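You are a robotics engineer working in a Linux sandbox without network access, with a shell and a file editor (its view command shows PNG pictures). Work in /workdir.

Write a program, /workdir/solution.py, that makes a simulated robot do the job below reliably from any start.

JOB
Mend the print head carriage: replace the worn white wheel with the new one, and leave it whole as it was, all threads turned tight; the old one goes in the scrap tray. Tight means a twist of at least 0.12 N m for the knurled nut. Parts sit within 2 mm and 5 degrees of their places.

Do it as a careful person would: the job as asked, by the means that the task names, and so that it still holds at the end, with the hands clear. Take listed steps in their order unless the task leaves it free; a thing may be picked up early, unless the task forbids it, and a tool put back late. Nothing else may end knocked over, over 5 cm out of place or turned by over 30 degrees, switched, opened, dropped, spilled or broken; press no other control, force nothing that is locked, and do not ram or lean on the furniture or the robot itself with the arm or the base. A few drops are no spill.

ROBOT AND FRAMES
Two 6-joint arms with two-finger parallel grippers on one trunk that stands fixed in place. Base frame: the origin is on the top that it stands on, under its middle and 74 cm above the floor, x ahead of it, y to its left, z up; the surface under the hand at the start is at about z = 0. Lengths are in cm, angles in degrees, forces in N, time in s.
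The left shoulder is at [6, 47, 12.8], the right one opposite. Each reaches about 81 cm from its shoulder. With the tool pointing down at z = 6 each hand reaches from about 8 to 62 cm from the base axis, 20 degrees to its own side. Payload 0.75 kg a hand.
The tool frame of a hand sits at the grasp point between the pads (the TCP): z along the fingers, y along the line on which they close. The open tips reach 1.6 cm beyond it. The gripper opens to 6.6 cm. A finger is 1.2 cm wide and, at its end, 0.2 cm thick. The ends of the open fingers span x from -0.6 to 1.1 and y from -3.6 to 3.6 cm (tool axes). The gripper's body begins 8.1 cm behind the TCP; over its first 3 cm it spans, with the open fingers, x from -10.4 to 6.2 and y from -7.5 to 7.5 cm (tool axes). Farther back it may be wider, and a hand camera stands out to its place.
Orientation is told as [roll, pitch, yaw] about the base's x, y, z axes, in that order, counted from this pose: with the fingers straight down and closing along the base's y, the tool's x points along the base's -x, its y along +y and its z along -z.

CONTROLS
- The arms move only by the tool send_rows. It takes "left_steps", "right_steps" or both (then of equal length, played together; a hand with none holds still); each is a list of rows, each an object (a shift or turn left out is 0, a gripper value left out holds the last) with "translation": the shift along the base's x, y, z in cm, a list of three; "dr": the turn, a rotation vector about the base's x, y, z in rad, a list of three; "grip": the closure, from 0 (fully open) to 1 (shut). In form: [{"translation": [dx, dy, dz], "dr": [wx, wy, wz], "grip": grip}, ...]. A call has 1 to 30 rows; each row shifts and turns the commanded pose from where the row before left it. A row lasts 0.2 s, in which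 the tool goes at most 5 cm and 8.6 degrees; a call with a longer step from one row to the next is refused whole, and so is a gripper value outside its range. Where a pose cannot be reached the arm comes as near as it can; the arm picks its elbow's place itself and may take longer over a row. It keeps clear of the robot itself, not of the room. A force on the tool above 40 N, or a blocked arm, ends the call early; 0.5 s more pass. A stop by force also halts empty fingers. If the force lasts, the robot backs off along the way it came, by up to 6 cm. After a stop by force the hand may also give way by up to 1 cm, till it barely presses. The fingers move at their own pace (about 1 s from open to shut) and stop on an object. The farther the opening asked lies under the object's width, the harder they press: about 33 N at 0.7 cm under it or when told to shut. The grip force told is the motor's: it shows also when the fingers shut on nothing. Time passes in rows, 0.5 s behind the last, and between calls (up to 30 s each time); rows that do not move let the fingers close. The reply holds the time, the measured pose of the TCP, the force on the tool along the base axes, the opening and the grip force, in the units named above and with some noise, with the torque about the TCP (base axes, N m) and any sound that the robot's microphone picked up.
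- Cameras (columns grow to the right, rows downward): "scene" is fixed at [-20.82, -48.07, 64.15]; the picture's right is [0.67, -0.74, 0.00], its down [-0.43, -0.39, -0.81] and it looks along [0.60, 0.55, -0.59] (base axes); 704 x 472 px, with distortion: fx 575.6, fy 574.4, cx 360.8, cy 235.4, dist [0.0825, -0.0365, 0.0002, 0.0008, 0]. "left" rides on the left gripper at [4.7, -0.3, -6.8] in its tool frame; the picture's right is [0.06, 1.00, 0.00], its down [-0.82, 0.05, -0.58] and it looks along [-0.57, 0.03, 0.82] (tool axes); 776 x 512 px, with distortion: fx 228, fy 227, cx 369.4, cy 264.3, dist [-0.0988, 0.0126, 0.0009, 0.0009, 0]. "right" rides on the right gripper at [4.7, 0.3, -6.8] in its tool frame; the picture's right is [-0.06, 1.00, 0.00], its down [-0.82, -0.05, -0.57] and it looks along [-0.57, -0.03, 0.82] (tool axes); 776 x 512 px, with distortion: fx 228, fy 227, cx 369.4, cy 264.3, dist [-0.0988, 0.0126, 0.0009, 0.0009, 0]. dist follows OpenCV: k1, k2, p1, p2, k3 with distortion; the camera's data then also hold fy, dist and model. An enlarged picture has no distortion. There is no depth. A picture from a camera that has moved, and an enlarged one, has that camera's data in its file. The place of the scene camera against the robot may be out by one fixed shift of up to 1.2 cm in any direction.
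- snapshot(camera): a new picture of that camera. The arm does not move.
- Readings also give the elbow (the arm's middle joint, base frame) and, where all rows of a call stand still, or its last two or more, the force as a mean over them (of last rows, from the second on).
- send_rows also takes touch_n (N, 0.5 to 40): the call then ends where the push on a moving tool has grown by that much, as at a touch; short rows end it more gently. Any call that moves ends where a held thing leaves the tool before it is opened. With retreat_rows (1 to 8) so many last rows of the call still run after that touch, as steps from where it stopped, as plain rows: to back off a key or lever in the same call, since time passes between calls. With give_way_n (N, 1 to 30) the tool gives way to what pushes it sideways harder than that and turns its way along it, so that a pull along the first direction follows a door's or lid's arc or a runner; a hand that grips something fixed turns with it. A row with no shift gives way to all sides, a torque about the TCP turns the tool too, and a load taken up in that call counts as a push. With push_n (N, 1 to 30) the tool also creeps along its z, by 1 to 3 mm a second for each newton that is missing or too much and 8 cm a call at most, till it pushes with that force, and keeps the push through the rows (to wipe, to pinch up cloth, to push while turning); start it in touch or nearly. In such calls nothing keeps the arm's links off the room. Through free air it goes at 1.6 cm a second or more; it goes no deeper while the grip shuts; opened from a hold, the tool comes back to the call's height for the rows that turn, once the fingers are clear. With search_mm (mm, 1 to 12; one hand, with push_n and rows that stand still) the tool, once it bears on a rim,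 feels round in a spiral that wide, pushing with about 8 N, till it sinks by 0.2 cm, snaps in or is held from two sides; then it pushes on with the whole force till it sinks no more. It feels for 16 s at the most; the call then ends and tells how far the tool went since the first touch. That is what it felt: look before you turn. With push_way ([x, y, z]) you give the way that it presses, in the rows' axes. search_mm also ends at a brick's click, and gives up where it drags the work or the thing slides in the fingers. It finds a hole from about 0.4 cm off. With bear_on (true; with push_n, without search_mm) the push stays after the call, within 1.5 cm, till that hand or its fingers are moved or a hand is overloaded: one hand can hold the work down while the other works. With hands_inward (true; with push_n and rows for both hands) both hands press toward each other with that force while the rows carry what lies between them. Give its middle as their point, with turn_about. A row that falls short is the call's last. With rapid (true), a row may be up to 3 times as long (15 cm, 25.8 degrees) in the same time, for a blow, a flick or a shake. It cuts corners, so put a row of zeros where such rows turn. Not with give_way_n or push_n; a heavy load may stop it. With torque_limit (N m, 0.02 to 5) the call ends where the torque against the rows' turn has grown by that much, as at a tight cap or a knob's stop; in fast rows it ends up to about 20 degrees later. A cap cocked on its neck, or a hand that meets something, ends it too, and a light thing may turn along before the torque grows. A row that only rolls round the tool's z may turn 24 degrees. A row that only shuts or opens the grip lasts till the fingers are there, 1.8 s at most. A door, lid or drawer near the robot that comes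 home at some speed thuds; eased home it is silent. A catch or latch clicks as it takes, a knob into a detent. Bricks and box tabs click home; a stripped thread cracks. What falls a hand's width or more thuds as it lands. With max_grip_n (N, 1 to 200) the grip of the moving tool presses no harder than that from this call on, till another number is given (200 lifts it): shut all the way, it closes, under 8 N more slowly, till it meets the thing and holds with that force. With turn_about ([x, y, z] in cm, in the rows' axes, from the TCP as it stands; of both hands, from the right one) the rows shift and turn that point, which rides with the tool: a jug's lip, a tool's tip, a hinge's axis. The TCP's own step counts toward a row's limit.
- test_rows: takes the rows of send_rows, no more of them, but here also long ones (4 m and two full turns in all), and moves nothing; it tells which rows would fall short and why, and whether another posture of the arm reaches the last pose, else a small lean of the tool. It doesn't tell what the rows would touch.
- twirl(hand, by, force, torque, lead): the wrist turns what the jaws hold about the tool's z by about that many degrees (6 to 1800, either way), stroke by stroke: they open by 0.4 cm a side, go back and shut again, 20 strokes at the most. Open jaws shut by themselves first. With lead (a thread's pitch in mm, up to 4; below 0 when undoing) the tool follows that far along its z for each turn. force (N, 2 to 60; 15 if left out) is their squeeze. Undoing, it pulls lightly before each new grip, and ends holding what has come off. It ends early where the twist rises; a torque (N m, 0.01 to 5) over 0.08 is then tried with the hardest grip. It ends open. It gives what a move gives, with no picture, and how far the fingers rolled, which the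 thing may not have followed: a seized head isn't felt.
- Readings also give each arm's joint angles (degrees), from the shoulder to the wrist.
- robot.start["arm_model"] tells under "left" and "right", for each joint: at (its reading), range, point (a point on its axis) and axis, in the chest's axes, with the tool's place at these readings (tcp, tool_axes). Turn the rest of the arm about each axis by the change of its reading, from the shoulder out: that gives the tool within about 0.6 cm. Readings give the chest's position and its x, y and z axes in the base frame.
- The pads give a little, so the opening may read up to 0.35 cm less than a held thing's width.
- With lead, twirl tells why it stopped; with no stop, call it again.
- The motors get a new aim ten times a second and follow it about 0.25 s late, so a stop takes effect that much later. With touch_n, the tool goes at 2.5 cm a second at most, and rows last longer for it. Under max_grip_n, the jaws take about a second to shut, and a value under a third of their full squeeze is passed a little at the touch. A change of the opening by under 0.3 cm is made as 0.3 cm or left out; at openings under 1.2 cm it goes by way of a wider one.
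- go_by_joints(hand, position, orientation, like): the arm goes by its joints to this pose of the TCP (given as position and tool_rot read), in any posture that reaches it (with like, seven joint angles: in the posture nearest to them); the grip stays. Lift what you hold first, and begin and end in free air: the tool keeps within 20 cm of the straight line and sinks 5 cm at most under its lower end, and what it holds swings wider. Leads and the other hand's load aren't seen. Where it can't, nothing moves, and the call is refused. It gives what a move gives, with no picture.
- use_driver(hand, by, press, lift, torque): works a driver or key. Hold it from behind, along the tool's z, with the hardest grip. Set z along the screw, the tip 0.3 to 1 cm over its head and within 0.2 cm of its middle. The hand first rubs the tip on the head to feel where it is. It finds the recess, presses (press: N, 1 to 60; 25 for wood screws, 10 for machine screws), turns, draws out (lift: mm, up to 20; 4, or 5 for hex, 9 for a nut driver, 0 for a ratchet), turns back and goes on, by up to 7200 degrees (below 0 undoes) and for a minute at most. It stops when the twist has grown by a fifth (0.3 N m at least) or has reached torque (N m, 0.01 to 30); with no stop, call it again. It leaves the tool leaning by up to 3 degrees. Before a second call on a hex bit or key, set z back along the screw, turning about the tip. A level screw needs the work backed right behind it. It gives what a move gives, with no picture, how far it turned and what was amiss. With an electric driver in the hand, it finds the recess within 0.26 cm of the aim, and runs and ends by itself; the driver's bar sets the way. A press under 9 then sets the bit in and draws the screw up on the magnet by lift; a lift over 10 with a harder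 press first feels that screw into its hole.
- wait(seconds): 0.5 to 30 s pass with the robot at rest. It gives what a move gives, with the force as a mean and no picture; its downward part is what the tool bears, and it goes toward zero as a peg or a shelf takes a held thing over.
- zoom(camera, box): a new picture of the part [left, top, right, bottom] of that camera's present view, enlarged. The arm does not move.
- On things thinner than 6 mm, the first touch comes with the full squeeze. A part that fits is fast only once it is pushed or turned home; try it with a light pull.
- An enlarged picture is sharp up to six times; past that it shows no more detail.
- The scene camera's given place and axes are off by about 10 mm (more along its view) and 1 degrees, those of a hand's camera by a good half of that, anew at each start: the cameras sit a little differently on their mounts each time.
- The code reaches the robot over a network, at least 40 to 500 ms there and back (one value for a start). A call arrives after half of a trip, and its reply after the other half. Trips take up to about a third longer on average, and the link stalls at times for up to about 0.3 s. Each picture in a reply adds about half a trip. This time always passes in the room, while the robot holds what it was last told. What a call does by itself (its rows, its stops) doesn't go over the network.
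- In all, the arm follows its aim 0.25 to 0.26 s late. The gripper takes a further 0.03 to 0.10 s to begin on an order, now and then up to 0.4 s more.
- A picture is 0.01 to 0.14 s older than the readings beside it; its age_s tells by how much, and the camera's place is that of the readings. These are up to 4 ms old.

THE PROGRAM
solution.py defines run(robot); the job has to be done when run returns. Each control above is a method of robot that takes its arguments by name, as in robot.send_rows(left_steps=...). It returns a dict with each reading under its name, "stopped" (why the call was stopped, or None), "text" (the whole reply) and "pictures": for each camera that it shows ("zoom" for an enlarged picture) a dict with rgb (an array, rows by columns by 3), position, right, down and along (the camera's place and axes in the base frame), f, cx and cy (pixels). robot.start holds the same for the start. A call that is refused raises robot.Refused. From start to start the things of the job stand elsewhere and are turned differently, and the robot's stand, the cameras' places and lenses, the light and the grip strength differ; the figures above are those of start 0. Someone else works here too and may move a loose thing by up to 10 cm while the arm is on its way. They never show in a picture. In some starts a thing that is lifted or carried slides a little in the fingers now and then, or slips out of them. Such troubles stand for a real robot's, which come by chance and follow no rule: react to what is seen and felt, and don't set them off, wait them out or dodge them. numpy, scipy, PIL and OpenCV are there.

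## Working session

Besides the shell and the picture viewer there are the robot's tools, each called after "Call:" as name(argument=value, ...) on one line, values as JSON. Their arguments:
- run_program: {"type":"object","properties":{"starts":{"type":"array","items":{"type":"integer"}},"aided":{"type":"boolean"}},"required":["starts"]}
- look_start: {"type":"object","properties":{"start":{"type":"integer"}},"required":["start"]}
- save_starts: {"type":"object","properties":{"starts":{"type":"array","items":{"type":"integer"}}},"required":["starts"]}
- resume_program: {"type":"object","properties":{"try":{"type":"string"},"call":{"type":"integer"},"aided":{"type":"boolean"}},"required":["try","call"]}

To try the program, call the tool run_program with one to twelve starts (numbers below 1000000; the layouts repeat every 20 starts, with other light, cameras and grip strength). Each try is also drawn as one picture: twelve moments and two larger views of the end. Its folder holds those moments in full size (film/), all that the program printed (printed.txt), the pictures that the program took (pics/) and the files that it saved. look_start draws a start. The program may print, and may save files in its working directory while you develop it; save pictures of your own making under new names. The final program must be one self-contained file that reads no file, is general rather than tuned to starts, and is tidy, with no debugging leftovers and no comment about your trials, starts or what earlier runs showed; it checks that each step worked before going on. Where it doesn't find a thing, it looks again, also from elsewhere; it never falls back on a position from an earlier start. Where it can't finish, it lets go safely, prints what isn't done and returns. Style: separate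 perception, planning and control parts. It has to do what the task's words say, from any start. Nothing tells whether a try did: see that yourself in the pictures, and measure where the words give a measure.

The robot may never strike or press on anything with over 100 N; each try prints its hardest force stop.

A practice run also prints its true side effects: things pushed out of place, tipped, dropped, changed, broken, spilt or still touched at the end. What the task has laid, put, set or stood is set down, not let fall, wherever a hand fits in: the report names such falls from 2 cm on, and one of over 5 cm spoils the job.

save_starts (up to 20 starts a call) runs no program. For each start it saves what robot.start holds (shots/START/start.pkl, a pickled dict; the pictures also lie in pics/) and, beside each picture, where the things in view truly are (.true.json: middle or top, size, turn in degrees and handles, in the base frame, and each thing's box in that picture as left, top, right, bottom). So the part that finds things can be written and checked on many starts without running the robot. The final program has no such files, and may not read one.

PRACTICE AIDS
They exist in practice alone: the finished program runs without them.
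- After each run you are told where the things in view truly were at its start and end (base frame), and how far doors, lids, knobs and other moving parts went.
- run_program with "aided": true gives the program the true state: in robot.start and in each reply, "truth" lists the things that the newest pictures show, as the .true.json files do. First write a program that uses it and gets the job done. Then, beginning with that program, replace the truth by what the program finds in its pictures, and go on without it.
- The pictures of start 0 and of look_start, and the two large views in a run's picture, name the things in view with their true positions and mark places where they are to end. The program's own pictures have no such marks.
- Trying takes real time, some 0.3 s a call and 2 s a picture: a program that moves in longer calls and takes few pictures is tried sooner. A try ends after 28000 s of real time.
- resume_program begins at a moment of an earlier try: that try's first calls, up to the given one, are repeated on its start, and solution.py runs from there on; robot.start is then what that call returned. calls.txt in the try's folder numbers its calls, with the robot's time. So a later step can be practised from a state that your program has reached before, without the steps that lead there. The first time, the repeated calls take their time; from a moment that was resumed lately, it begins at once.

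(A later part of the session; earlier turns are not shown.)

```bash
cd /workdir && cat src/20_fit.py src/25_find.py
```

```text
# ----------------------------------------------------------------------------
# Perception: pictures and model fitting
# ----------------------------------------------------------------------------

class View:
    """A picture without distortion; `read` is its camera's pose by the readings."""

    def __init__(self, picture, gains=(1, 1, 1)):
        rgb, self.f = picture["rgb"], float(picture["f"])
        self.centre = np.array([picture["cx"], picture["cy"]], float)
        if picture.get("dist") is not None:
            cx, cy = self.centre
            lens = np.array([[self.f, 0, cx], [0, picture["fy"], cy], [0, 0, 1]])
            plain = np.array([[self.f, 0, cx], [0, self.f, cy], [0, 0, 1]])
            rgb = cv2.undistort(rgb, lens, np.array(picture["dist"], float), None, plain)
        self.rgb = rgb * np.array(gains, np.float32)
        self.size = np.array(rgb.shape[1::-1])
        #DEV
        self.marks = []
        #END
        axes = np.array([picture["right"], picture["down"], picture["along"]], float).T
        self.read = make_pose(picture["position"], Rotation.from_matrix(axes).as_matrix())

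    def pixels(self, points):
        """Pixels of points given in the camera's frame."""
        return self.centre + self.f * points[..., :2] / np.maximum(points[..., 2:], 1e-3)

    def rays(self, pixels):
        flat = (np.asarray(pixels, float) - self.centre) / self.f
        return np.concatenate([flat, np.ones_like(flat[..., :1])], axis=-1)

    def holds(self, pixels, margin=0):
        return np.all((pixels >= margin) & (pixels <= self.size - 1 - margin), axis=-1)

    def colours(self, pixels):
        grid = np.asarray(pixels, np.float32)
        return cv2.remap(self.rgb, grid[..., 0], grid[..., 1], cv2.INTER_LINEAR,
                         borderMode=cv2.BORDER_REPLICATE)


def white_balance(view):
    """Gains that give the table, which fills the top of this view, its usual colour."""
    width, height = view.size
    table = np.median(view.rgb[:height // 3, width // 5:-width // 5].reshape(-1, 3), axis=0)
    gains = np.array(PAINT_COLOURS[TABLE]) / np.maximum(table, 1)
    return gains / gains.mean()


def tint(rgb):
    """Redness, yellowness and a damped brightness of colours."""
    rgb = np.asarray(rgb, np.float32) + 6.0
    total = rgb.sum(axis=-1)
    return np.stack([(rgb[..., 0] - rgb[..., 1]) / total, (rgb[..., 1] - rgb[..., 2]) / total,
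                     0.1 * np.log(total)], axis=-1)


PAINT_TINTS = tint([PAINT_COLOURS[paint] for paint in range(len(PAINT_COLOURS))])
EDGE_TRUST = 0.1


class Stage:
    """What a view would show of some solids, given in the camera's frame."""

    def __init__(self, view, solids):
        self.view = view
        self.items = [(solid, view.pixels(solid.corners)) for solid in solids if solid.corners[:, 2].min() > 0.1]

    def cast(self, pixels):
        """Paint and depth at these pixels."""
        paint, depth = np.full(len(pixels), TABLE), np.full(len(pixels), np.inf)
        rays = self.view.rays(pixels)
        for solid, flat in self.items:
            low, high = flat.min(axis=0), flat.max(axis=0)
            near = np.flatnonzero((pixels[:, 0] >= low[0]) & (pixels[:, 0] <= high[0])
                                  & (pixels[:, 1] >= low[1]) & (pixels[:, 1] <= high[1]))
            if not len(near):
                continue
            slope = rays[near] @ solid.faces[:, :3].T
            slope[slope == 0] = 1e-12
            reach = -solid.faces[:, 3] / slope
            enter = np.where(slope < 0, reach, -np.inf).max(axis=1)
            leave = np.where(slope > 0, reach, np.inf).min(axis=1)
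            hit = (enter < leave) & (enter < depth[near])
            paint[near[hit]], depth[near[hit]] = solid.paint, enter[hit]
        return paint, depth

    def outline(self, spacing, clear=2.5):
        """Visible points on the traced outlines where two paints meet.

        Gives the points, their outward normals in the picture, and the paints inside and outside."""
        found = [(np.zeros((0, 3)), np.zeros((0, 2)), np.zeros(0, int))]
        for solid, flat in self.items:
            if not solid.traced:
                continue
            ring = cv2.convexHull(flat.astype(np.float32), returnPoints=False)[:, 0]
            ring = np.append(ring, ring[0])
            steps = np.diff(flat[ring], axis=0)
            spans = np.linalg.norm(steps, axis=1) + 1e-9
            ends = np.cumsum(spans)
            at = np.arange(spacing / 2, ends[-1], max(spacing, ends[-1] / 1500))
            side = np.searchsorted(ends, at)
            rest = ((ends[side] - at) / spans[side])[:, None]
            points = solid.corners[ring[side]] * rest + solid.corners[ring[side + 1]] * (1 - rest)
            normals = steps[side][:, ::-1] * [1, -1] / spans[side, None]
            found.append((points, normals, np.full(len(at), solid.paint)))
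        columns = [np.concatenate(column) for column in zip(*found)]
        shown = self.view.holds(self.view.pixels(columns[0]), clear + 2)
        points, normals, inner = [column[shown] for column in columns]
        probes = self.view.pixels(points) + np.array([-clear, -0.6, 0.6, clear])[:, None, None] * normals
        paint, depth = [a.reshape(4, len(points)) for a in self.cast(probes.reshape(-1, 2))]
        good = ((paint[0] == inner) & (paint[1] == inner) & (paint[2] == paint[3])
                & (paint[2] != inner) & (paint[2] != UNKNOWN)
                & (np.abs(depth[1] - points[:, 2]) < 0.5) & (depth[2] > points[:, 2] - 0.1))
        return points[good], normals[good], inner[good], paint[2][good]


def find_edges(view, pixels, normals, inner, outer, reach):
    """Offsets along the normals to the nearest change between the two paints, and their weights."""
    width = 3
    along = np.arange(-reach - width - 1, reach + width + 2)
    lines = pixels[:, None] + along[None, :, None] * normals[:, None]
    tangents = (normals[:, ::-1] * [1, -1])[:, None]
    rgb = sum(view.colours(lines + side * tangents) for side in (-1.5, 0, 1.5)) / 3
    wanted = PAINT_TINTS[inner] - PAINT_TINTS[outer]
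    contrast = np.linalg.norm(wanted, axis=1)
    level = np.einsum("nlc,nc->nl", tint(rgb), wanted / contrast[:, None] ** 2)
    spots = np.arange(width + 1, len(along) - width - 1)
    step = sum(level[:, spots - k] - level[:, spots + k] for k in range(1, width + 1)) / width
    favour = 1 - 0.35 * (along[spots] / (reach + 1.0)) ** 2
    best = np.argmax(np.minimum(step, 0.6 + 0.3 * step) * favour, axis=1)
    rows = np.arange(len(pixels))
    strength = step[rows, best]
    window = rgb[rows[:, None], spots[best][:, None] + np.arange(-width - 1, width + 2)]
    change = window[:, :2].mean(axis=1) - window[:, -2:].mean(axis=1)
    slope = np.maximum(np.einsum("nlc,nc->nl", -np.diff(window, axis=1), change), 0) ** 2 + 1e-9
    middles = np.arange(-width - 0.5, width + 1)
    offsets = along[spots][best] + slope @ middles / slope.sum(axis=1)
    weights = np.clip((strength - 0.2) / 0.3, 0, 1)
    return offsets, weights * view.holds(pixels + offsets[:, None] * normals, width)


Fit = collections.namedtuple("Fit", "pose spread share count")


def fit_pose(view, solids, pose, leeway, others=(), search=0.15, spacing=4.0):
    """Move a body, posed in the camera's frame, until its outline lies on the picture's edges.

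    `leeway` is the expected error along and about the body's own axes (cm, degrees), and `search` how
    far aside edges are sought (cm). The result holds the pose, its covariance, and the share and
    number of outline points that lie on an edge."""
    scale = view.f / max(carry(pose, corners_of(solids))[:, 2].mean(), 3.0)
    widest, finest = np.clip(search * scale, 5, 40), max(3, 0.05 * scale)
    reaches = np.geomspace(widest, finest, 2 + int(2.5 * np.log(max(widest / finest, 1)))).round().astype(int)
    prior = np.diag(1 / (np.array(leeway, float) * [1, 1, 1, *np.radians([1, 1, 1])]) ** 2)
    hiding = placed(others, np.eye(4), traced=False)
    first, result = pose, Fit(pose, np.linalg.inv(prior), 0.0, 0)
    for reach in reaches:
        points, normals, inner, outer = Stage(view, placed(solids, pose) + hiding).outline(spacing)
        if len(points) < 8:
            return result._replace(share=0.0, count=0)
        offsets, weights = find_edges(view, view.pixels(points), normals, inner, outer, reach)
        pull = np.c_[normals, -(normals * points[:, :2]).sum(axis=1) / points[:, 2]] * view.f / points[:, 2:]
        pull = pull @ pose[:3, :3]
        slope = np.c_[pull, np.cross(carry(inverse(pose), points), pull)]
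        back = gap_between(np.eye(4), inverse(pose) @ first)
        step = np.zeros(6)
        for stage in range(8):
            misses = offsets - slope @ step
            trust = EDGE_TRUST * weights / (1 + (misses / max(0.7, 0.5 * reach * 0.7 ** stage)) ** 2)
            information = (slope.T * trust) @ slope + prior
            step = np.linalg.solve(information, (slope.T * trust) @ offsets + prior @ back)
        pose = pose @ make_pose(step[:3], turn(step[3:]))
        hits = (np.abs(offsets - slope @ step) < finest / 2) & (weights > 0.3)
        result = Fit(pose, np.linalg.inv(information), float(hits.mean()), int(hits.sum()))
    #DEV
    view.marks.append((view.pixels(points), normals, offsets, hits))
    #END
    return result


def colour_classes(rgb):
    """Masks of the orange, teal and red pixels."""
    redness, yellowness, _ = np.moveaxis(tint(rgb), -1, 0)
    return {ORANGE: (yellowness > 0.135) & (redness > 0.15), TEAL: redness < -0.1,
            RED: (redness > 0.27) & (yellowness < 0.08)}


def centre_on_colours(view, solids, pose, others=(), reach=120, cell=6):
    """Swing a body about the camera until its coloured areas cover those of the picture."""
    grid = np.mgrid[0:view.size[1]:cell, 0:view.size[0]:cell][::-1].transpose(1, 2, 0).astype(float)
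    paint = Stage(view, placed(solids, pose) + list(others)).cast(grid.reshape(-1, 2))[0].reshape(grid.shape[:2])
    seen, pad = colour_classes(view.rgb[::cell, ::cell]), reach // cell
    wanted = np.dstack([(paint == key) * gain for key, gain in ((ORANGE, 1), (TEAL, 2), (RED, 1))])
    shown = np.pad(np.dstack([seen[key] for key in (ORANGE, TEAL, RED)]) - 0.2, ((pad, pad), (pad, pad), (0, 0)))
    match = cv2.matchTemplate(shown.astype(np.float32), wanted.astype(np.float32), cv2.TM_CCORR)
    _, best, _, where = cv2.minMaxLoc(match)
    middle = carry(pose, corners_of(solids).mean(axis=0))
    moved = view.rays(view.pixels(middle) + (np.array(where) - pad) * cell)
    swing = turn(np.cross(middle / length(middle), moved / length(moved)))
    return make_pose(rotation=swing) @ pose, best / max(wanted.sum(), 1)


def find_fingers(view, opening, guess):
    """Pose of the tool in the camera's frame, from the dark outline of its fingers."""
    solids = fingers(opening)
    points, normals, _, _ = Stage(view, placed(solids, guess)).outline(14)
    dark = np.clip(1.7 - view.rgb.max(axis=2) / 60, 0, 1)
    pose = guess
    for span, step in ((1.7, 0.17), (0.2, 0.04)):
        blur = max(2.0, 0.6 * step * view.f / length(guess[:3, 3]))
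        smooth = cv2.GaussianBlur(dark, (0, 0), blur)
        ticks = np.arange(-span, span + step / 2, step)
        shifts = np.stack(np.meshgrid(ticks, ticks, ticks), axis=-1).reshape(-1, 3) + (pose - guess)[:3, 3]
        pixels = view.pixels(points + shifts[:, None])
        inside, outside = [cv2.remap(smooth, (pixels + side * 1.5 * blur * normals).astype(np.float32), None,
                                     cv2.INTER_LINEAR, borderMode=cv2.BORDER_REPLICATE) for side in (-1, 1)]
        pose = make_pose(shifts[np.argmax((inside - outside).sum(axis=1))]) @ guess
    return fit_pose(view, solids, pose, (0.6, 0.6, 0.6, 0.5, 0.5, 0.5), search=0.13)



# ----------------------------------------------------------------------------
# Perception: finding things on the table
# ----------------------------------------------------------------------------

CELL = 0.2
GRID = np.mgrid[0:66:CELL, -50:50:CELL].transpose(1, 2, 0)
Patch = collections.namedtuple("Patch", "cells middle area shares whole")


def disc(radius):
    size = 2 * int(round(radius / CELL)) + 1
    return cv2.getStructuringElement(cv2.MORPH_ELLIPSE, (size, size))


def grow(mask, radius):
    return cv2.dilate(mask.astype(np.uint8), disc(radius)) > 0


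def shrink(mask, radius):
    return cv2.erode(mask.astype(np.uint8), disc(radius)) > 0


class TopView:
    """A view laid out on a level plane, cell by cell of GRID; `hiding` are solids in the camera's frame."""

    def __init__(self, view, camera, height=0.0, hiding=()):
        local = carry(inverse(camera), np.dstack([GRID, np.full(GRID.shape[:2], height)]))
        pixels = view.pixels(local)
        self.seen = view.holds(pixels, 1) & (local[..., 2] > 1) & (np.linalg.norm(local, axis=-1) < 65)
        cover = np.zeros(view.rgb.shape[:2], np.uint8)
        for _, flat in Stage(view, hiding).items:
            cv2.fillConvexPoly(cover, cv2.convexHull(flat.clip(-2e4, 2e4).astype(np.int32)), 1)
        grid = pixels.clip(-9, 9999).astype(np.float32)
        self.seen &= cv2.remap(cv2.dilate(cover, np.ones((5, 5))), grid, None, cv2.INTER_NEAREST) == 0
        rgb = cv2.remap(cv2.GaussianBlur(view.rgb, (0, 0), max(0.6, view.f / 700)), grid, None, cv2.INTER_LINEAR)
        tints, usual = tint(rgb), PAINT_TINTS[TABLE]
        woody = self.seen & (np.abs(tints[..., :2] - usual[:2]).max(axis=-1) < 0.04)
        if woody.sum() > 50:
            usual = np.median(tints[woody], axis=0)
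        strength = (tints[..., :2] @ usual[:2]) / (usual[:2] @ usual[:2])
        aside = np.linalg.norm(tints[..., :2] - strength[..., None] * usual[:2], axis=-1)
        light = np.exp(10 * (tints[..., 2] - usual[2]))
        self.table = self.seen & (strength > 0.5) & (strength < 1.7) & (aside < 0.035) & (light > 0.42)
        self.paints = colour_classes(rgb)
        grey = np.linalg.norm(tints[..., :2], axis=-1) < 0.09
        self.paints[BLACK] = grey & (light < 0.6)
        self.paints[METAL] = grey & (light >= 0.6) & ~self.table

    def patches(self, paint=None, gap=0.0):
        """Connected areas of one paint, or of anything that is not table."""
        mask = self.seen & (~self.table if paint is None else self.paints[paint])
        mask = shrink(grow(mask, gap), gap) if gap else grow(shrink(mask, CELL), CELL)
        count, labels, stats, _ = cv2.connectedComponentsWithStats(mask.astype(np.uint8))
        rim = grow(~self.seen, CELL)
        found = []
        for label in np.flatnonzero(stats[1:, cv2.CC_STAT_AREA] * CELL ** 2 > 1.2) + 1:
            cells = labels == label
            shares = {key: float(area[cells].mean()) for key, area in self.paints.items()}
            found.append(Patch(GRID[cells], GRID[cells].mean(axis=0), cells.sum() * CELL ** 2, shares,
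                               not rim[cells].any()))
        return found


def rectangle_round(points):
    """Level pose of the smallest rectangle round points, with x along its long side, and its sides."""
    middle, sides, angle = cv2.minAreaRect(np.asarray(points, np.float32))
    return make_pose((*middle, 0), about_z(angle + 90 * (sides[1] > sides[0]))), sorted(sides, reverse=True)


def spot_cradle(top):
    """Places that show the cradle's orange next to the brace's teal, the best first."""
    teal = GRID[top.paints[TEAL] & top.seen]
    found = []
    for patch in top.patches(ORANGE, gap=2.0):
        near = np.linalg.norm(teal - patch.middle, axis=1) < 13
        if patch.area > 25 and near.sum() * CELL ** 2 > 4:
            found.append((patch.area, tuple(rectangle_round(patch.cells)[0][:2, 3])))
    return [np.array(place) for _, place in sorted(found, reverse=True)]


def find_assembly(view, camera, solids, place, others):
    """Fit the whole assembly, whichever way it is turned, near a place on the table."""
    trials = [centre_on_colours(view, solids, inverse(camera) @ make_pose((*place, 0), about_z(yaw)), others, 180, 10)
              for yaw in range(0, 360, 15)]
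    trials.sort(key=lambda trial: -trial[1])
    fits = [fit_pose(view, solids, pose, (3, 3, 3, 5, 5, 10), others, 1.0)
            for pose, _ in trials[:3]]
    return max(fits, key=lambda fit: fit.share)


def spot_tray(top):
    """Pose of the red tray, if all of it is in view."""
    for patch in top.patches(RED, gap=0.4):
        pose, (long, short) = rectangle_round(patch.cells)
        if patch.whole and 9.5 < long < 14 and 7 < short < 11.5 and patch.area > 0.65 * long * short:
            return pose
    return None


def spot_dark_discs(top):
    """Places where a wheel may lie, as seen from afar."""
    return [patch.middle for patch in top.patches(gap=0.4)
            if patch.whole and 2.0 < patch.area < 6.5 and patch.shares[BLACK] + patch.shares[METAL] > 0.45]


def spot_coloured(top, kind):
    """Places that show about as much of its colour as a kind of part has."""
    low, high = (1.6, 8.5) if kind.round else (8.0, 45.0)
    return [patch.middle for patch in top.patches(kind.paint, gap=0.4) if low < patch.area < high]


def spot_wheels(view, plane, radius, tyre, cell=0.05):
    """Points of a plane, posed in the camera's frame, that show the rings of a wheel's bearing; the best first."""
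    grid = np.mgrid[-radius - 1:radius + 1:cell, -radius - 1:radius + 1:cell].transpose(1, 2, 0)
    pixels = view.pixels(carry(plane, np.dstack([grid, np.zeros(grid.shape[:2])]))).clip(-9, 9999)
    light = cv2.GaussianBlur(np.log(view.colours(pixels).sum(axis=-1) + 18), (0, 0), 0.7)
    half = int(0.95 / cell)
    reach = np.linalg.norm(np.mgrid[-half:half + 1, -half:half + 1], axis=0) * cell
    pattern = np.full(reach.shape, tyre == METAL, np.float32)
    for ring, paint in RINGS[:-1]:
        pattern[reach < ring] = paint == METAL
    mask = ((reach > 0.3) & (reach < 0.95)).astype(np.float32)
    match = cv2.matchTemplate(light, cv2.GaussianBlur(pattern, (0, 0), 0.9), cv2.TM_CCOEFF_NORMED, mask=mask)
    match = np.nan_to_num(match, posinf=0, neginf=0) * view.holds(pixels[half:-half, half:-half], 5)
    peaks = np.argwhere((match > 0.55) & (match == cv2.dilate(match, np.ones((21, 21)))))
    return [grid[i + half, j + half] for i, j in sorted(peaks, key=lambda peak: -match[tuple(peak)])]


def resting_poses(kind, spot):
    """Poses in which a part may stand with its middle over this point."""
    if kind.round:
        return [make_pose(spot)]
    return [make_pose(spot, about_z(yaw)) @ make_pose((-1.3, 0, 0)) for yaw in range(0, 360, 20)]


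def tyre_lightness(view, pose, others):
    """How light the tyre of a wheel, posed in the camera's frame, looks beside the table."""
    points = carry(pose, np.concatenate([circle(1.07, 0.9), circle(WHEEL_RADIUS, 0.5)]))
    pixels = view.pixels(points)
    depth = Stage(view, placed(WHEEL, pose) + list(others)).cast(pixels)[1]
    pixels = pixels[view.holds(pixels) & (depth > points[:, 2] - 0.1)]
    if len(pixels) < 6:
        return 0.0
    return float(np.median(view.colours(pixels[None]).mean(axis=-1)) / np.percentile(view.rgb.mean(axis=-1), 70))
```

```bash
cd /workdir && cat src/30_bench.py src/40_arm.py
```

```text
# ----------------------------------------------------------------------------
# Planning: what lies where, and where the hand fits
# ----------------------------------------------------------------------------

ON_CARRIAGE, ON_TABLE, IN_TRAY, IN_HAND, LOST = "on the carriage", "on the table", "in the tray", "in the hand", "lost"
CRUISE = 14.5


class Part:
    """A part that can be picked up. `local` is its pose on the carriage, in the tool or on the bench;
    `home` tells that it was put back and found to be seated, or tight."""

    def __init__(self, name, kind, stud=None):
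        self.name, self.kind, self.stud = name, kind, stud
        self.state, self.local, self.home = ON_CARRIAGE, self.seat(), False

    def seat(self, height=None):
        """Its place on the carriage, or a place above that."""
        middle = (0, 0) if self.stud is None else STUDS[self.stud]
        return make_pose((*middle, self.kind.seat if height is None else height))

    @property
    def yaws(self):
        """Turns about its axis that make no difference."""
        return range(0, 360, 15) if self.kind.round else [0]

    def grips(self, leans=(0,)):
        """Poses of the tool that holds it, in its own frame; the tool may lean about its closing line."""
        middle, yaws = ((0, 0), self.yaws) if self.kind.round else ((0.6, 0), (180, 0))
        return [tool_pose((*middle, self.kind.tips + 0.5 * abs(np.sin(angle))), yaw)
                @ make_pose(rotation=turn([0, angle, 0])) @ make_pose((-PAD_MIDDLE, 0, -FINGER_REACH))
                for angle in np.radians(leans) for yaw in yaws]

    @property
    def gape(self):
        """The opening that lets the fingers pass it."""
        return self.kind.width + 1.2

    def fills(self, opening):
        """Whether fingers that shut to this opening are on it."""
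        return abs(opening - self.kind.width + 0.1) < 0.3


def slab(xs, ys, height):
    x, y = np.meshgrid(*[np.linspace(*ends, int(ends[1] - ends[0]) + 2) for ends in (xs, ys)])
    return np.c_[x.ravel(), y.ravel(), np.full(x.size, height)]


ASSEMBLY_TOPS = np.concatenate([slab((-5.8, 5.8), (-6.2, 6.2), 0.6), slab((-5, 5), (-4.6, 4.6), 5.1),
                                slab((-4, 4), (-3.6, 3.6), 9.9)])
BRACE_TOPS = np.concatenate([slab((-3.9, 3.9), (-0.9, 0.9), BRACE_HEIGHT), slab((2.1, 3.9), (-3.5, 3.5), BRACE_HEIGHT)])
TRAY_TOPS = slab((-5.5, 5.5), (-4.25, 4.25), TRAY_RIM)
TRAY_TOPS = TRAY_TOPS[(np.abs(TRAY_TOPS[:, :2]) > [5.4, 4.2]).any(axis=1)]


def clearance(tool, opening, tops):
    """Room between the hand, with all that lies behind it, and the tops of things."""
    half = opening / 2
    #                 tool z,  x from, to,   half width
    boxes = np.array([(1.6,    -0.6,   1.1,  half + 0.55),
                      (0.7,    -1.3,   1.5,  half + 1.6),
                      (-1.5,   -2.0,   2.0,  half + 3.0),
                      (-3.2,   -2.6,   2.3,  half + 4.5),
                      (-5.4,   2.3,    7.9,  2.7),
                      (-8.0,   -10.5,  6.3,  7.6)]).T[:, :, None]
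    x, y, z = carry(inverse(tool), tops).T
    gaps = np.maximum(np.maximum(z - boxes[0], np.abs(y) - boxes[3]), np.maximum(boxes[1] - x, x - boxes[2]))
    return float(gaps.min(initial=20.0))


class Bench:
    """All that is known of the things on the table."""

    def __init__(self):
        self.cradle = self.carriage = self.tray = None
        self.nuts = [Part("nut %d" % (stud + 1), NUTS, stud) for stud in range(len(STUDS))]
        self.wheels = [Part("wheel %d" % (stud + 1), WHEELS, stud) for stud in range(len(STUDS))]
        self.brace = Part("the brace", BRACES)
        self.spare = Part("the new wheel", WHEELS)
        self.spare.state, self.worn = LOST, None
        self.parts = [*self.nuts, *self.wheels, self.brace, self.spare]
        self.bare = np.zeros(GRID.shape[:2], bool)
        self.clutter = np.zeros((0, 3))

    def pose_of(self, part):
        return self.carriage @ part.local if part.state == ON_CARRIAGE else part.local

    def carriage_solids(self, without=None):
        """The carriage and what is on it, in its own frame; the wheels only hide things."""
        solids = list(CARRIAGE)
        for part in self.parts:
            if part.state == ON_CARRIAGE and part is not without:
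                plain = {"paint": UNKNOWN, "traced": False} if part.kind.seat == WHEEL_SEAT else {}
                solids += placed(part.kind.solids, part.local, **plain)
        return solids

    def scenery(self, without=None):
        return placed(CRADLE, self.cradle) + placed(self.carriage_solids(without), self.carriage)

    def table_solids(self):
        """The known things that stand loose on the table."""
        solids = [] if self.tray is None else placed(TRAY, self.tray)
        for part in self.parts:
            if part.state == ON_TABLE:
                solids += placed(part.kind.solids, part.local)
        return solids

    def find_clutter(self):
        """Whatever is neither bare table nor a known thing counts as a steep heap."""
        flat = np.dstack([GRID, np.zeros(GRID.shape[:2])])
        for part in self.parts:
            if part.state == ON_TABLE:
                self.bare = self.bare | (np.linalg.norm(GRID - part.local[:2, 3], axis=-1) < part.kind.radius + 1.0)
        known = self.bare.copy()
        for pose, halves in ((self.cradle, (6.6, 7.0)), (self.tray, (6.4, 5.2))):
            if pose is not None:
                known |= (np.abs(carry(inverse(pose), flat)[..., :2]) < halves).all(axis=-1)
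        taken = grow(shrink(~known, CELL), CELL)
        depth = cv2.distanceTransform(taken.astype(np.uint8), cv2.DIST_L2, 5) * CELL
        heaps = np.dstack([GRID, np.minimum(1.5 + 2.2 * depth, 27.0)])[::4, ::4]
        self.clutter = heaps[taken[::4, ::4] & (depth[::4, ::4] < 14)]

    def tops(self, near, radius=18.0, without=None, assembly=True):
        """Top points of whatever stands round a place."""
        groups = [self.clutter]
        if assembly:
            groups.append(carry(self.cradle, ASSEMBLY_TOPS))
        if self.tray is not None:
            groups.append(carry(self.tray, TRAY_TOPS))
        for part in self.parts:
            if part.state == ON_TABLE and part is not without:
                groups.append(carry(part.local, corners_of(part.kind.solids)[::3] if part.kind.round else BRACE_TOPS))
        tops = np.concatenate(groups)
        return tops[np.linalg.norm(tops[:, :2] - near[:2], axis=1) < radius]

    def best_pose(self, arm, poses, part, assembly=True, wrist=None):
        """Of some poses of the tool, the index of one with room, in reach, upright and with little turn of the wrist."""
        tops = self.tops(poses[0][:3, 3], without=part, assembly=assembly)
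        wrist = arm.joints[5] if wrist is None else wrist
        ratings = []
        for index, pose in enumerate(poses):
            room = clearance(pose, part.gape, tops) if abs(arm.wrist_at(pose)) < 160 else -20.0
            effort = abs(arm.wrist_at(pose) - wrist) / 360 if part.kind.round else 0.5 * (index % 2)
            ratings.append(min(room, 1.5) + 1.5 * min(arm.spare_reach(pose) - 3.0, 0) - 0.03 * lean(pose) - 0.4 * effort)
        return int(np.argmax(ratings))

    def is_free(self, place, part):
        """Whether a part can be put down at this pose and be taken up again."""
        tops = self.tops(place[:3, 3], without=part)
        if np.linalg.norm(tops[:, :2] - place[:2, 3], axis=1).min(initial=20.0) < part.kind.radius + 3.2:
            return False
        grips = part.grips()[::2]
        return np.mean([clearance(place @ grip, part.gape, tops) > 1.5 for grip in grips]) > 0.3

    def free_place(self, part, arms):
        """A free pose on bare table near the cradle that all these arms reach, or None."""
        spots = GRID[::5, ::5][(shrink(self.bare, part.kind.radius + 1.5) & (GRID[..., 0] > 10))[::5, ::5]]
        cost = np.linalg.norm(spots - self.cradle[:2, 3], axis=1) + 0.15 * np.abs(spots[:, 0] - 20)
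        for spot in spots[np.argsort(cost)]:
            place = make_pose((*spot, 0), about_z(heading(self.cradle)))
            if (all(4.0 < arm.spare_reach(tool_pose((*spot, 8.0), 0)) < 36.0 for arm in arms)
                    and self.is_free(place, part)):
                return place
        return None

    def route(self, arm, start, goal):
        """Poses that lead up, across and down to the goal, clear of everything."""
        for height in (CRUISE, 18.0, 23.0, 30.0):
            ends = [arm.within_reach(make_pose((*pose[:2, 3], max(height, pose[2, 3])), pose[:3, :3]))
                    for pose in (start, goal)]
            way = arm.line(*ends, 3.0)
            if all(clearance(pose, arm.opening, self.tops(pose[:3, 3])) > 1.0 for pose in way[1:-1:2]):
                break
        return [*ends, goal]

    def lookouts(self, last):
        """Places from which to seek a thing that was last seen at this one, near ones first."""
        ring = [last[:2] + offset for offset in circle(9.0, 0, 4)[:, :2]]
        wide = [np.array([x, y], float) for x in (16, 34) for y in (-30, -10, 10, 30)]
        return [np.clip(spot, (12, -42), (42, 42))
                for spot in [last[:2], *ring, *sorted(wide, key=lambda spot: length(spot - last[:2]))]]

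    @property
    def held(self):
        return next((part for part in self.parts if part.state == IN_HAND), None)

    def next_step(self):
        """What to do next, as a verb and a part; None when all is in place."""
        stripping = self.worn is None or self.worn.state == ON_CARRIAGE
        if self.held is not None:
            return "scrap" if self.held is self.worn else "set aside" if stripping else "put on", self.held
        for part in self.parts:
            if part.state == LOST:
                return "find", part
        if stripping:
            for part in (*self.nuts, self.brace):
                if part.state == ON_CARRIAGE:
                    return "take off", part
            return ("pick out the match of", self.spare) if self.worn is None else ("take off", self.worn)
        if self.worn.state != IN_TRAY:
            return "pick up", self.worn
        for part in (self.spare, self.brace, *self.nuts):
            if part.state != ON_CARRIAGE:
                return "pick up", part
            if not part.home:
                return "tighten" if part.kind is NUTS else "seat", part
        return None

    def not_done(self):
        """What is left of the job, in words."""
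        if self.worn is None or self.worn.state == ON_CARRIAGE:
            left = ["the worn wheel is still on the carriage"]
            return left + ["%s is off and %s" % (part.name, part.state)
                           for part in (*self.nuts, self.brace) if part.state != ON_CARRIAGE]
        left = [] if self.worn.state == IN_TRAY else ["the worn wheel is not in the scrap tray"]
        for part in (self.spare, self.brace, *self.nuts):
            if part.state != ON_CARRIAGE:
                left.append("%s is not on the carriage but %s" % (part.name, part.state))
            elif not part.home:
                left.append("%s is not known to be %s" % (part.name, "tight" if part.kind is NUTS else "seated"))
        return left


# ----------------------------------------------------------------------------
# Control: one arm
# ----------------------------------------------------------------------------

class Mishap(Exception):
    """A step did not work out."""


class Kinematics:
    """The six turning joints of an arm, in the base frame. Angles are in degrees; the last one grows
    as the tool turns the way that tightens a nut."""

    JOINTS = [0, 1, 3, 4, 5, 6]

    def __init__(self, start, side):
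        model = start["arm_model"][side]
        chest = make_pose(start["chest position"], np.array(start["chest axes"], float).T)
        self.signs = np.r_[np.ones(5), np.sign(np.dot(model["axis"][-1], model["tool_axes"][2]))]
        self.rest = self.angles(model["at"])
        self.points = carry(chest, np.array(model["point"])[self.JOINTS])
        axes = np.array(model["axis"], float)[self.JOINTS] @ chest[:3, :3].T
        self.axes = axes * (self.signs / np.linalg.norm(axes, axis=1))[:, None]
        tool = chest[:3, :3] @ np.array(model["tool_axes"], float).T
        self.tool = make_pose(carry(chest, model["tcp"]), Rotation.from_matrix(tool).as_matrix())
        self.shoulder = self.points[1]
        self.span = length(self.points[2] - self.points[1]) + length(self.points[4] - self.points[2])
        self.hand = length(self.tool[:3, 3] - self.points[4])

    def angles(self, readings):
        return np.array(readings, float)[self.JOINTS] * self.signs

    def forward(self, joints):
        """Tool pose, and its change per degree of each joint."""
        pose, lines = np.eye(4), []
        for point, axis, angle in zip(self.points, self.axes, np.radians(joints - self.rest)):
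            lines.append((carry(pose, point), pose[:3, :3] @ axis))
            pose = pose @ make_pose(point, turn(axis * angle)) @ make_pose(-point)
        pose = pose @ self.tool
        points, axes = np.array(lines).transpose(1, 0, 2)
        return pose, np.radians(np.c_[np.cross(axes, pose[:3, 3] - points), axes].T)

    def solve(self, pose, near):
        joints = np.array(near, float)
        scale = np.array([1, 1, 1, 20, 20, 20.0])
        for _ in range(40):
            now, slope = self.forward(joints)
            slope, gap = slope * scale[:, None], gap_between(now, pose) * scale
            step = np.linalg.solve(slope.T @ slope + 1e-5 * np.eye(6), slope.T @ gap)
            joints += step * min(1.0, 15 / max(np.abs(step).max(), 1e-9))
            if np.abs(step).max() < 1e-3:
                break
        return joints


class Arm:
    """An arm that is steered by true poses.

    The readings are off by an offset in each joint and a shift of the base; both are learnt from
    pictures. Each joint sticks within a dead band of its aim, so the aim leads the wanted motion."""

    DEAD_BAND = np.array([0.27, 0.65, 0.24, 0.05, 0.0, 0.1])
    SAG = np.array([0, -1.2, 0, 0, 0, 0])
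    WRIST, ELBOW, SHOULDER = [3, 4, 5], [2, 3, 4, 5], [1, 3, 4, 5]
    FIRST_DOUBT = np.array([3.0, 1.5, 1.5, 2.5, 2.5, 2.5, 1.2, 1.2, 0.3])
    DRIFT = np.array([0.02, 0.03, 0.03, 0.03, 0.03, 0.03, 0.01, 0.01, 0.01])

    def __init__(self, robot, side):
        self.robot, self.side = robot, side
        self.chain = Kinematics(robot.start, side)
        self.lens = robot.start["pictures"][side]
        self.errors, self.doubt = np.zeros(9), np.diag(self.FIRST_DOUBT ** 2)
        self.slack = np.zeros(6)
        self.note(robot.start)
        self.mount = inverse(self.chain.forward(self.joints)[0]) @ View(self.lens).read
        self.last_fix, self.gains = self.joints, np.ones(3)

    def note(self, reply):
        self.reply = reply
        angles = Rotation.from_euler("xyz", self.reading("tool_rot"), degrees=True)
        read = make_pose(self.reading("position"), angles.as_matrix() @ POINTING_DOWN)
        self.joints = self.chain.solve(read, self.chain.angles(self.reading("joint angles")))
        self.opening = float(self.reading("grip_width"))
        return reply

    def reading(self, name):
        return self.reply[self.side + "_" + name]

    def pose_at(self, joints):
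        return make_pose(self.errors[6:]) @ self.chain.forward(joints + self.errors[:6])[0]

    def joints_for(self, pose, near):
        return self.chain.solve(make_pose(-self.errors[6:]) @ pose, near + self.errors[:6]) - self.errors[:6]

    @property
    def pose(self):
        return self.pose_at(self.joints)

    @property
    def camera(self):
        return self.pose @ self.mount

    def spare_reach(self, pose):
        """How far the arm is from being stretched out at this tool pose."""
        wrist = pose[:3, 3] - self.chain.hand * pose[:3, 2] - self.errors[6:]
        return self.chain.span - length(wrist - self.chain.shoulder)

    def bearing(self, pose):
        """Direction from the shoulder to a pose: the tool's yaw with the wrist at its middle."""
        x, y, _ = pose[:3, 3] - self.errors[6:] - self.chain.shoulder
        return float(np.degrees(np.arctan2(y, x)))

    def wrist_at(self, pose):
        return wrap(self.bearing(pose) - tool_yaw(pose) - self.errors[5])

    def within_reach(self, pose, spare=2.0):
        """The pose, leant outward about the TCP as far as the arm needs to reach it."""
        axis = about_z(self.bearing(pose)) @ [0, -1, 0]
        for angle in range(0, 46):
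            leant = make_pose(pose[:3, 3], turn(np.radians(angle) * axis) @ pose[:3, :3])
            if self.spare_reach(leant) >= spare:
                break
        return leant

    def learn(self, pose, spread):
        """Take in a measured true pose of the tool; `spread` is the covariance of its shift and turn."""
        travelled = np.abs(self.joints - self.last_fix)[:5].sum()
        doubt = self.doubt + np.diag(self.DRIFT ** 2) * (1 + travelled / 10)
        slope = np.c_[self.chain.forward(self.joints + self.errors[:6])[1], np.eye(6, 3)]
        gain = doubt @ slope.T @ np.linalg.inv(slope @ doubt @ slope.T + spread)
        before = self.errors
        for _ in range(3):
            self.errors = before + gain @ (gap_between(self.pose, pose) + slope @ (self.errors - before))
        self.doubt, self.last_fix = doubt - gain @ slope @ doubt, self.joints

    def zoom(self, points, margin=0.0):
        """An enlarged view of these true points, with a margin in cm."""
        local = carry(inverse(self.camera), points)
        depth = np.maximum(local[:, 2:], 2.0)
        flat = np.concatenate([(local[:, :2] + side * margin) / depth for side in (-1, 1)]).clip(-1.6, 1.6)
        square = (flat ** 2).sum(axis=1, keepdims=True)
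        bent = flat * (1 + self.lens["dist"][0] * square + self.lens["dist"][1] * square ** 2)
        pixels = bent * self.lens["f"] + [self.lens["cx"], self.lens["cy"]]
        size = np.array(self.lens["rgb"].shape[1::-1])
        half = size * np.clip((np.ptp(pixels, axis=0) / size).max(), 1 / 6, 0.98) / 2
        middle = np.clip((pixels.min(axis=0) + pixels.max(axis=0)) / 2, half, size - half)
        box = [int(round(value)) for value in (*(middle - half), *(middle + half))]
        return View(self.robot.zoom(camera=self.side, box=box)["pictures"]["zoom"], self.gains)

    def snapshot(self):
        return View(self.robot.snapshot(camera=self.side)["pictures"][self.side], self.gains)

    def send(self, aims, free=True, **options):
        """Play one row for each aim (joint angles), and keep track of the slack in the joints.

        Tells whether a torque limit ended the rows; any other stop is a mishap."""
        start = self.joints + self.SAG + self.slack
        poses = [self.chain.forward(aim)[0] for aim in [start, *aims]]
        steps = [gap_between(a, b) for a, b in zip(poses, poses[1:])]
        rows = [{"translation": step[:3].tolist(), "dr": step[3:].tolist()} for step in steps]
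        stop = self.note(self.robot.send_rows(**{self.side + "_steps": rows}, **options))["stopped"]
        self.slack = aims[-1] - self.SAG - self.joints
        if stop:
            self.slack = np.zeros(6)
            #DEV
            note('stop', stop)
            #END
            if "torque_limit" not in options or "torque" not in stop:
                raise Mishap(stop)
        elif free:
            self.slack = 0.4 * self.slack + 0.6 * self.slack.clip(-self.DEAD_BAND, self.DEAD_BAND)
        return bool(stop)

    def follow(self, poses, lead=1.0, **options):
        """Lead the tool through true poses, one for each row."""
        path = [self.joints]
        for pose in poses:
            path.append(self.joints_for(pose, path[-1]))
        aims = []
        for index in range(1, len(path)):
            way = path[index] - path[max(0, index - 4)]
            aims.append(path[index] + self.SAG + lead * self.DEAD_BAND * np.clip(way / 0.06, -1, 1))
        for first in range(0, len(aims), 30):
            self.send(aims[first:first + 30], **options)

    def line(self, start, goal, step):
        """Poses along a straight line; the wrist turns the way that its range allows."""
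        gap = gap_between(start, goal)
        spin = wrap(self.bearing(goal) - self.bearing(start)) - (self.wrist_at(goal) - self.wrist_at(start))
        rest = turn_vector(about_z(-spin) @ goal[:3, :3] @ start[:3, :3].T)
        count = int(max(1, np.ceil(length(gap[:3]) / step), np.ceil((abs(spin) + np.degrees(length(rest))) / 7)))
        return [make_pose(start[:3, 3] + share * gap[:3], about_z(share * spin) @ turn(share * rest) @ start[:3, :3])
                for share in np.arange(1, count + 1) / count]

    def move(self, *goals, step=2.5, **options):
        """Go through these true poses along straight lines."""
        stops = [self.pose, *goals]
        self.follow([pose for a, b in zip(stops, stops[1:]) for pose in self.line(a, b, step)], **options)

    def nudge(self, goal, joints, tip=(0, 0, 0), rows=1, **options):
        """Bring a point of the tool to its goal by some joints alone, at the cost of a slight lean.

        The wrist by itself leaves the height as it is."""
        slope = self.chain.forward(self.joints + self.errors[:6])[1]
        slope[:3] += np.cross(slope[3:].T, self.pose[:3, :3] @ tip).T
        gap = np.r_[carry(goal, tip) - carry(self.pose, tip), gap_between(self.pose, goal)[3:]]
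        wanted = [0, 1, 5] if len(joints) == 3 else [0, 1, 2, 5]
        step = np.zeros(6)
        step[joints] = np.linalg.solve(slope[wanted][:, joints], gap[wanted]).clip(-2.5, 2.5)
        lead = self.DEAD_BAND * np.clip(step / 0.06, -1, 1)
        self.send([self.joints + self.SAG + lead + step * (row + 1) / rows for row in range(rows)], **options)

    def settle(self, goal, within=0.05, tries=6, tip=(0, 0, 0)):
        """Correct the pose until a point of the tool rests at its goal; gives how far aside it still is."""
        for attempt in range(tries + 1):
            miss = carry(goal, tip) - carry(self.pose, tip)
            aside, askew = length(miss[:2]), np.degrees(length(gap_between(self.pose, goal)[3:]))
            if attempt == tries or (aside < within and abs(miss[2]) < 0.15 and askew < 1.3):
                return aside
            if length(miss) > 0.45 or askew >= 1.3:
                self.move(goal, step=0.5)
            else:
                self.nudge(goal, self.WRIST if abs(miss[2]) < 0.15 else self.ELBOW, tip)

    def roll_to(self, wrist, step=23.0, **options):
        """Turn the last joint alone, with no pull on the others; tells whether a torque limit ended it."""
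        count = int(np.clip(np.ceil(abs(wrist - self.joints[5]) / step), 1, 29))
        angles = np.linspace(self.joints[5], wrist, count + 1)
        return self.send([np.r_[self.joints[:5], angle] + self.SAG for angle in angles], **options)

    def rest(self):
        """Hold still, with no pull on any joint."""
        self.send([self.joints + self.SAG])

    def open_to(self, opening):
        row = {"grip": float(np.clip(1 - opening / WIDE_OPEN, 0, 1))}
        if self.note(self.robot.send_rows(**{self.side + "_steps": [row]}))["stopped"]:
            self.slack = np.zeros(6)
```

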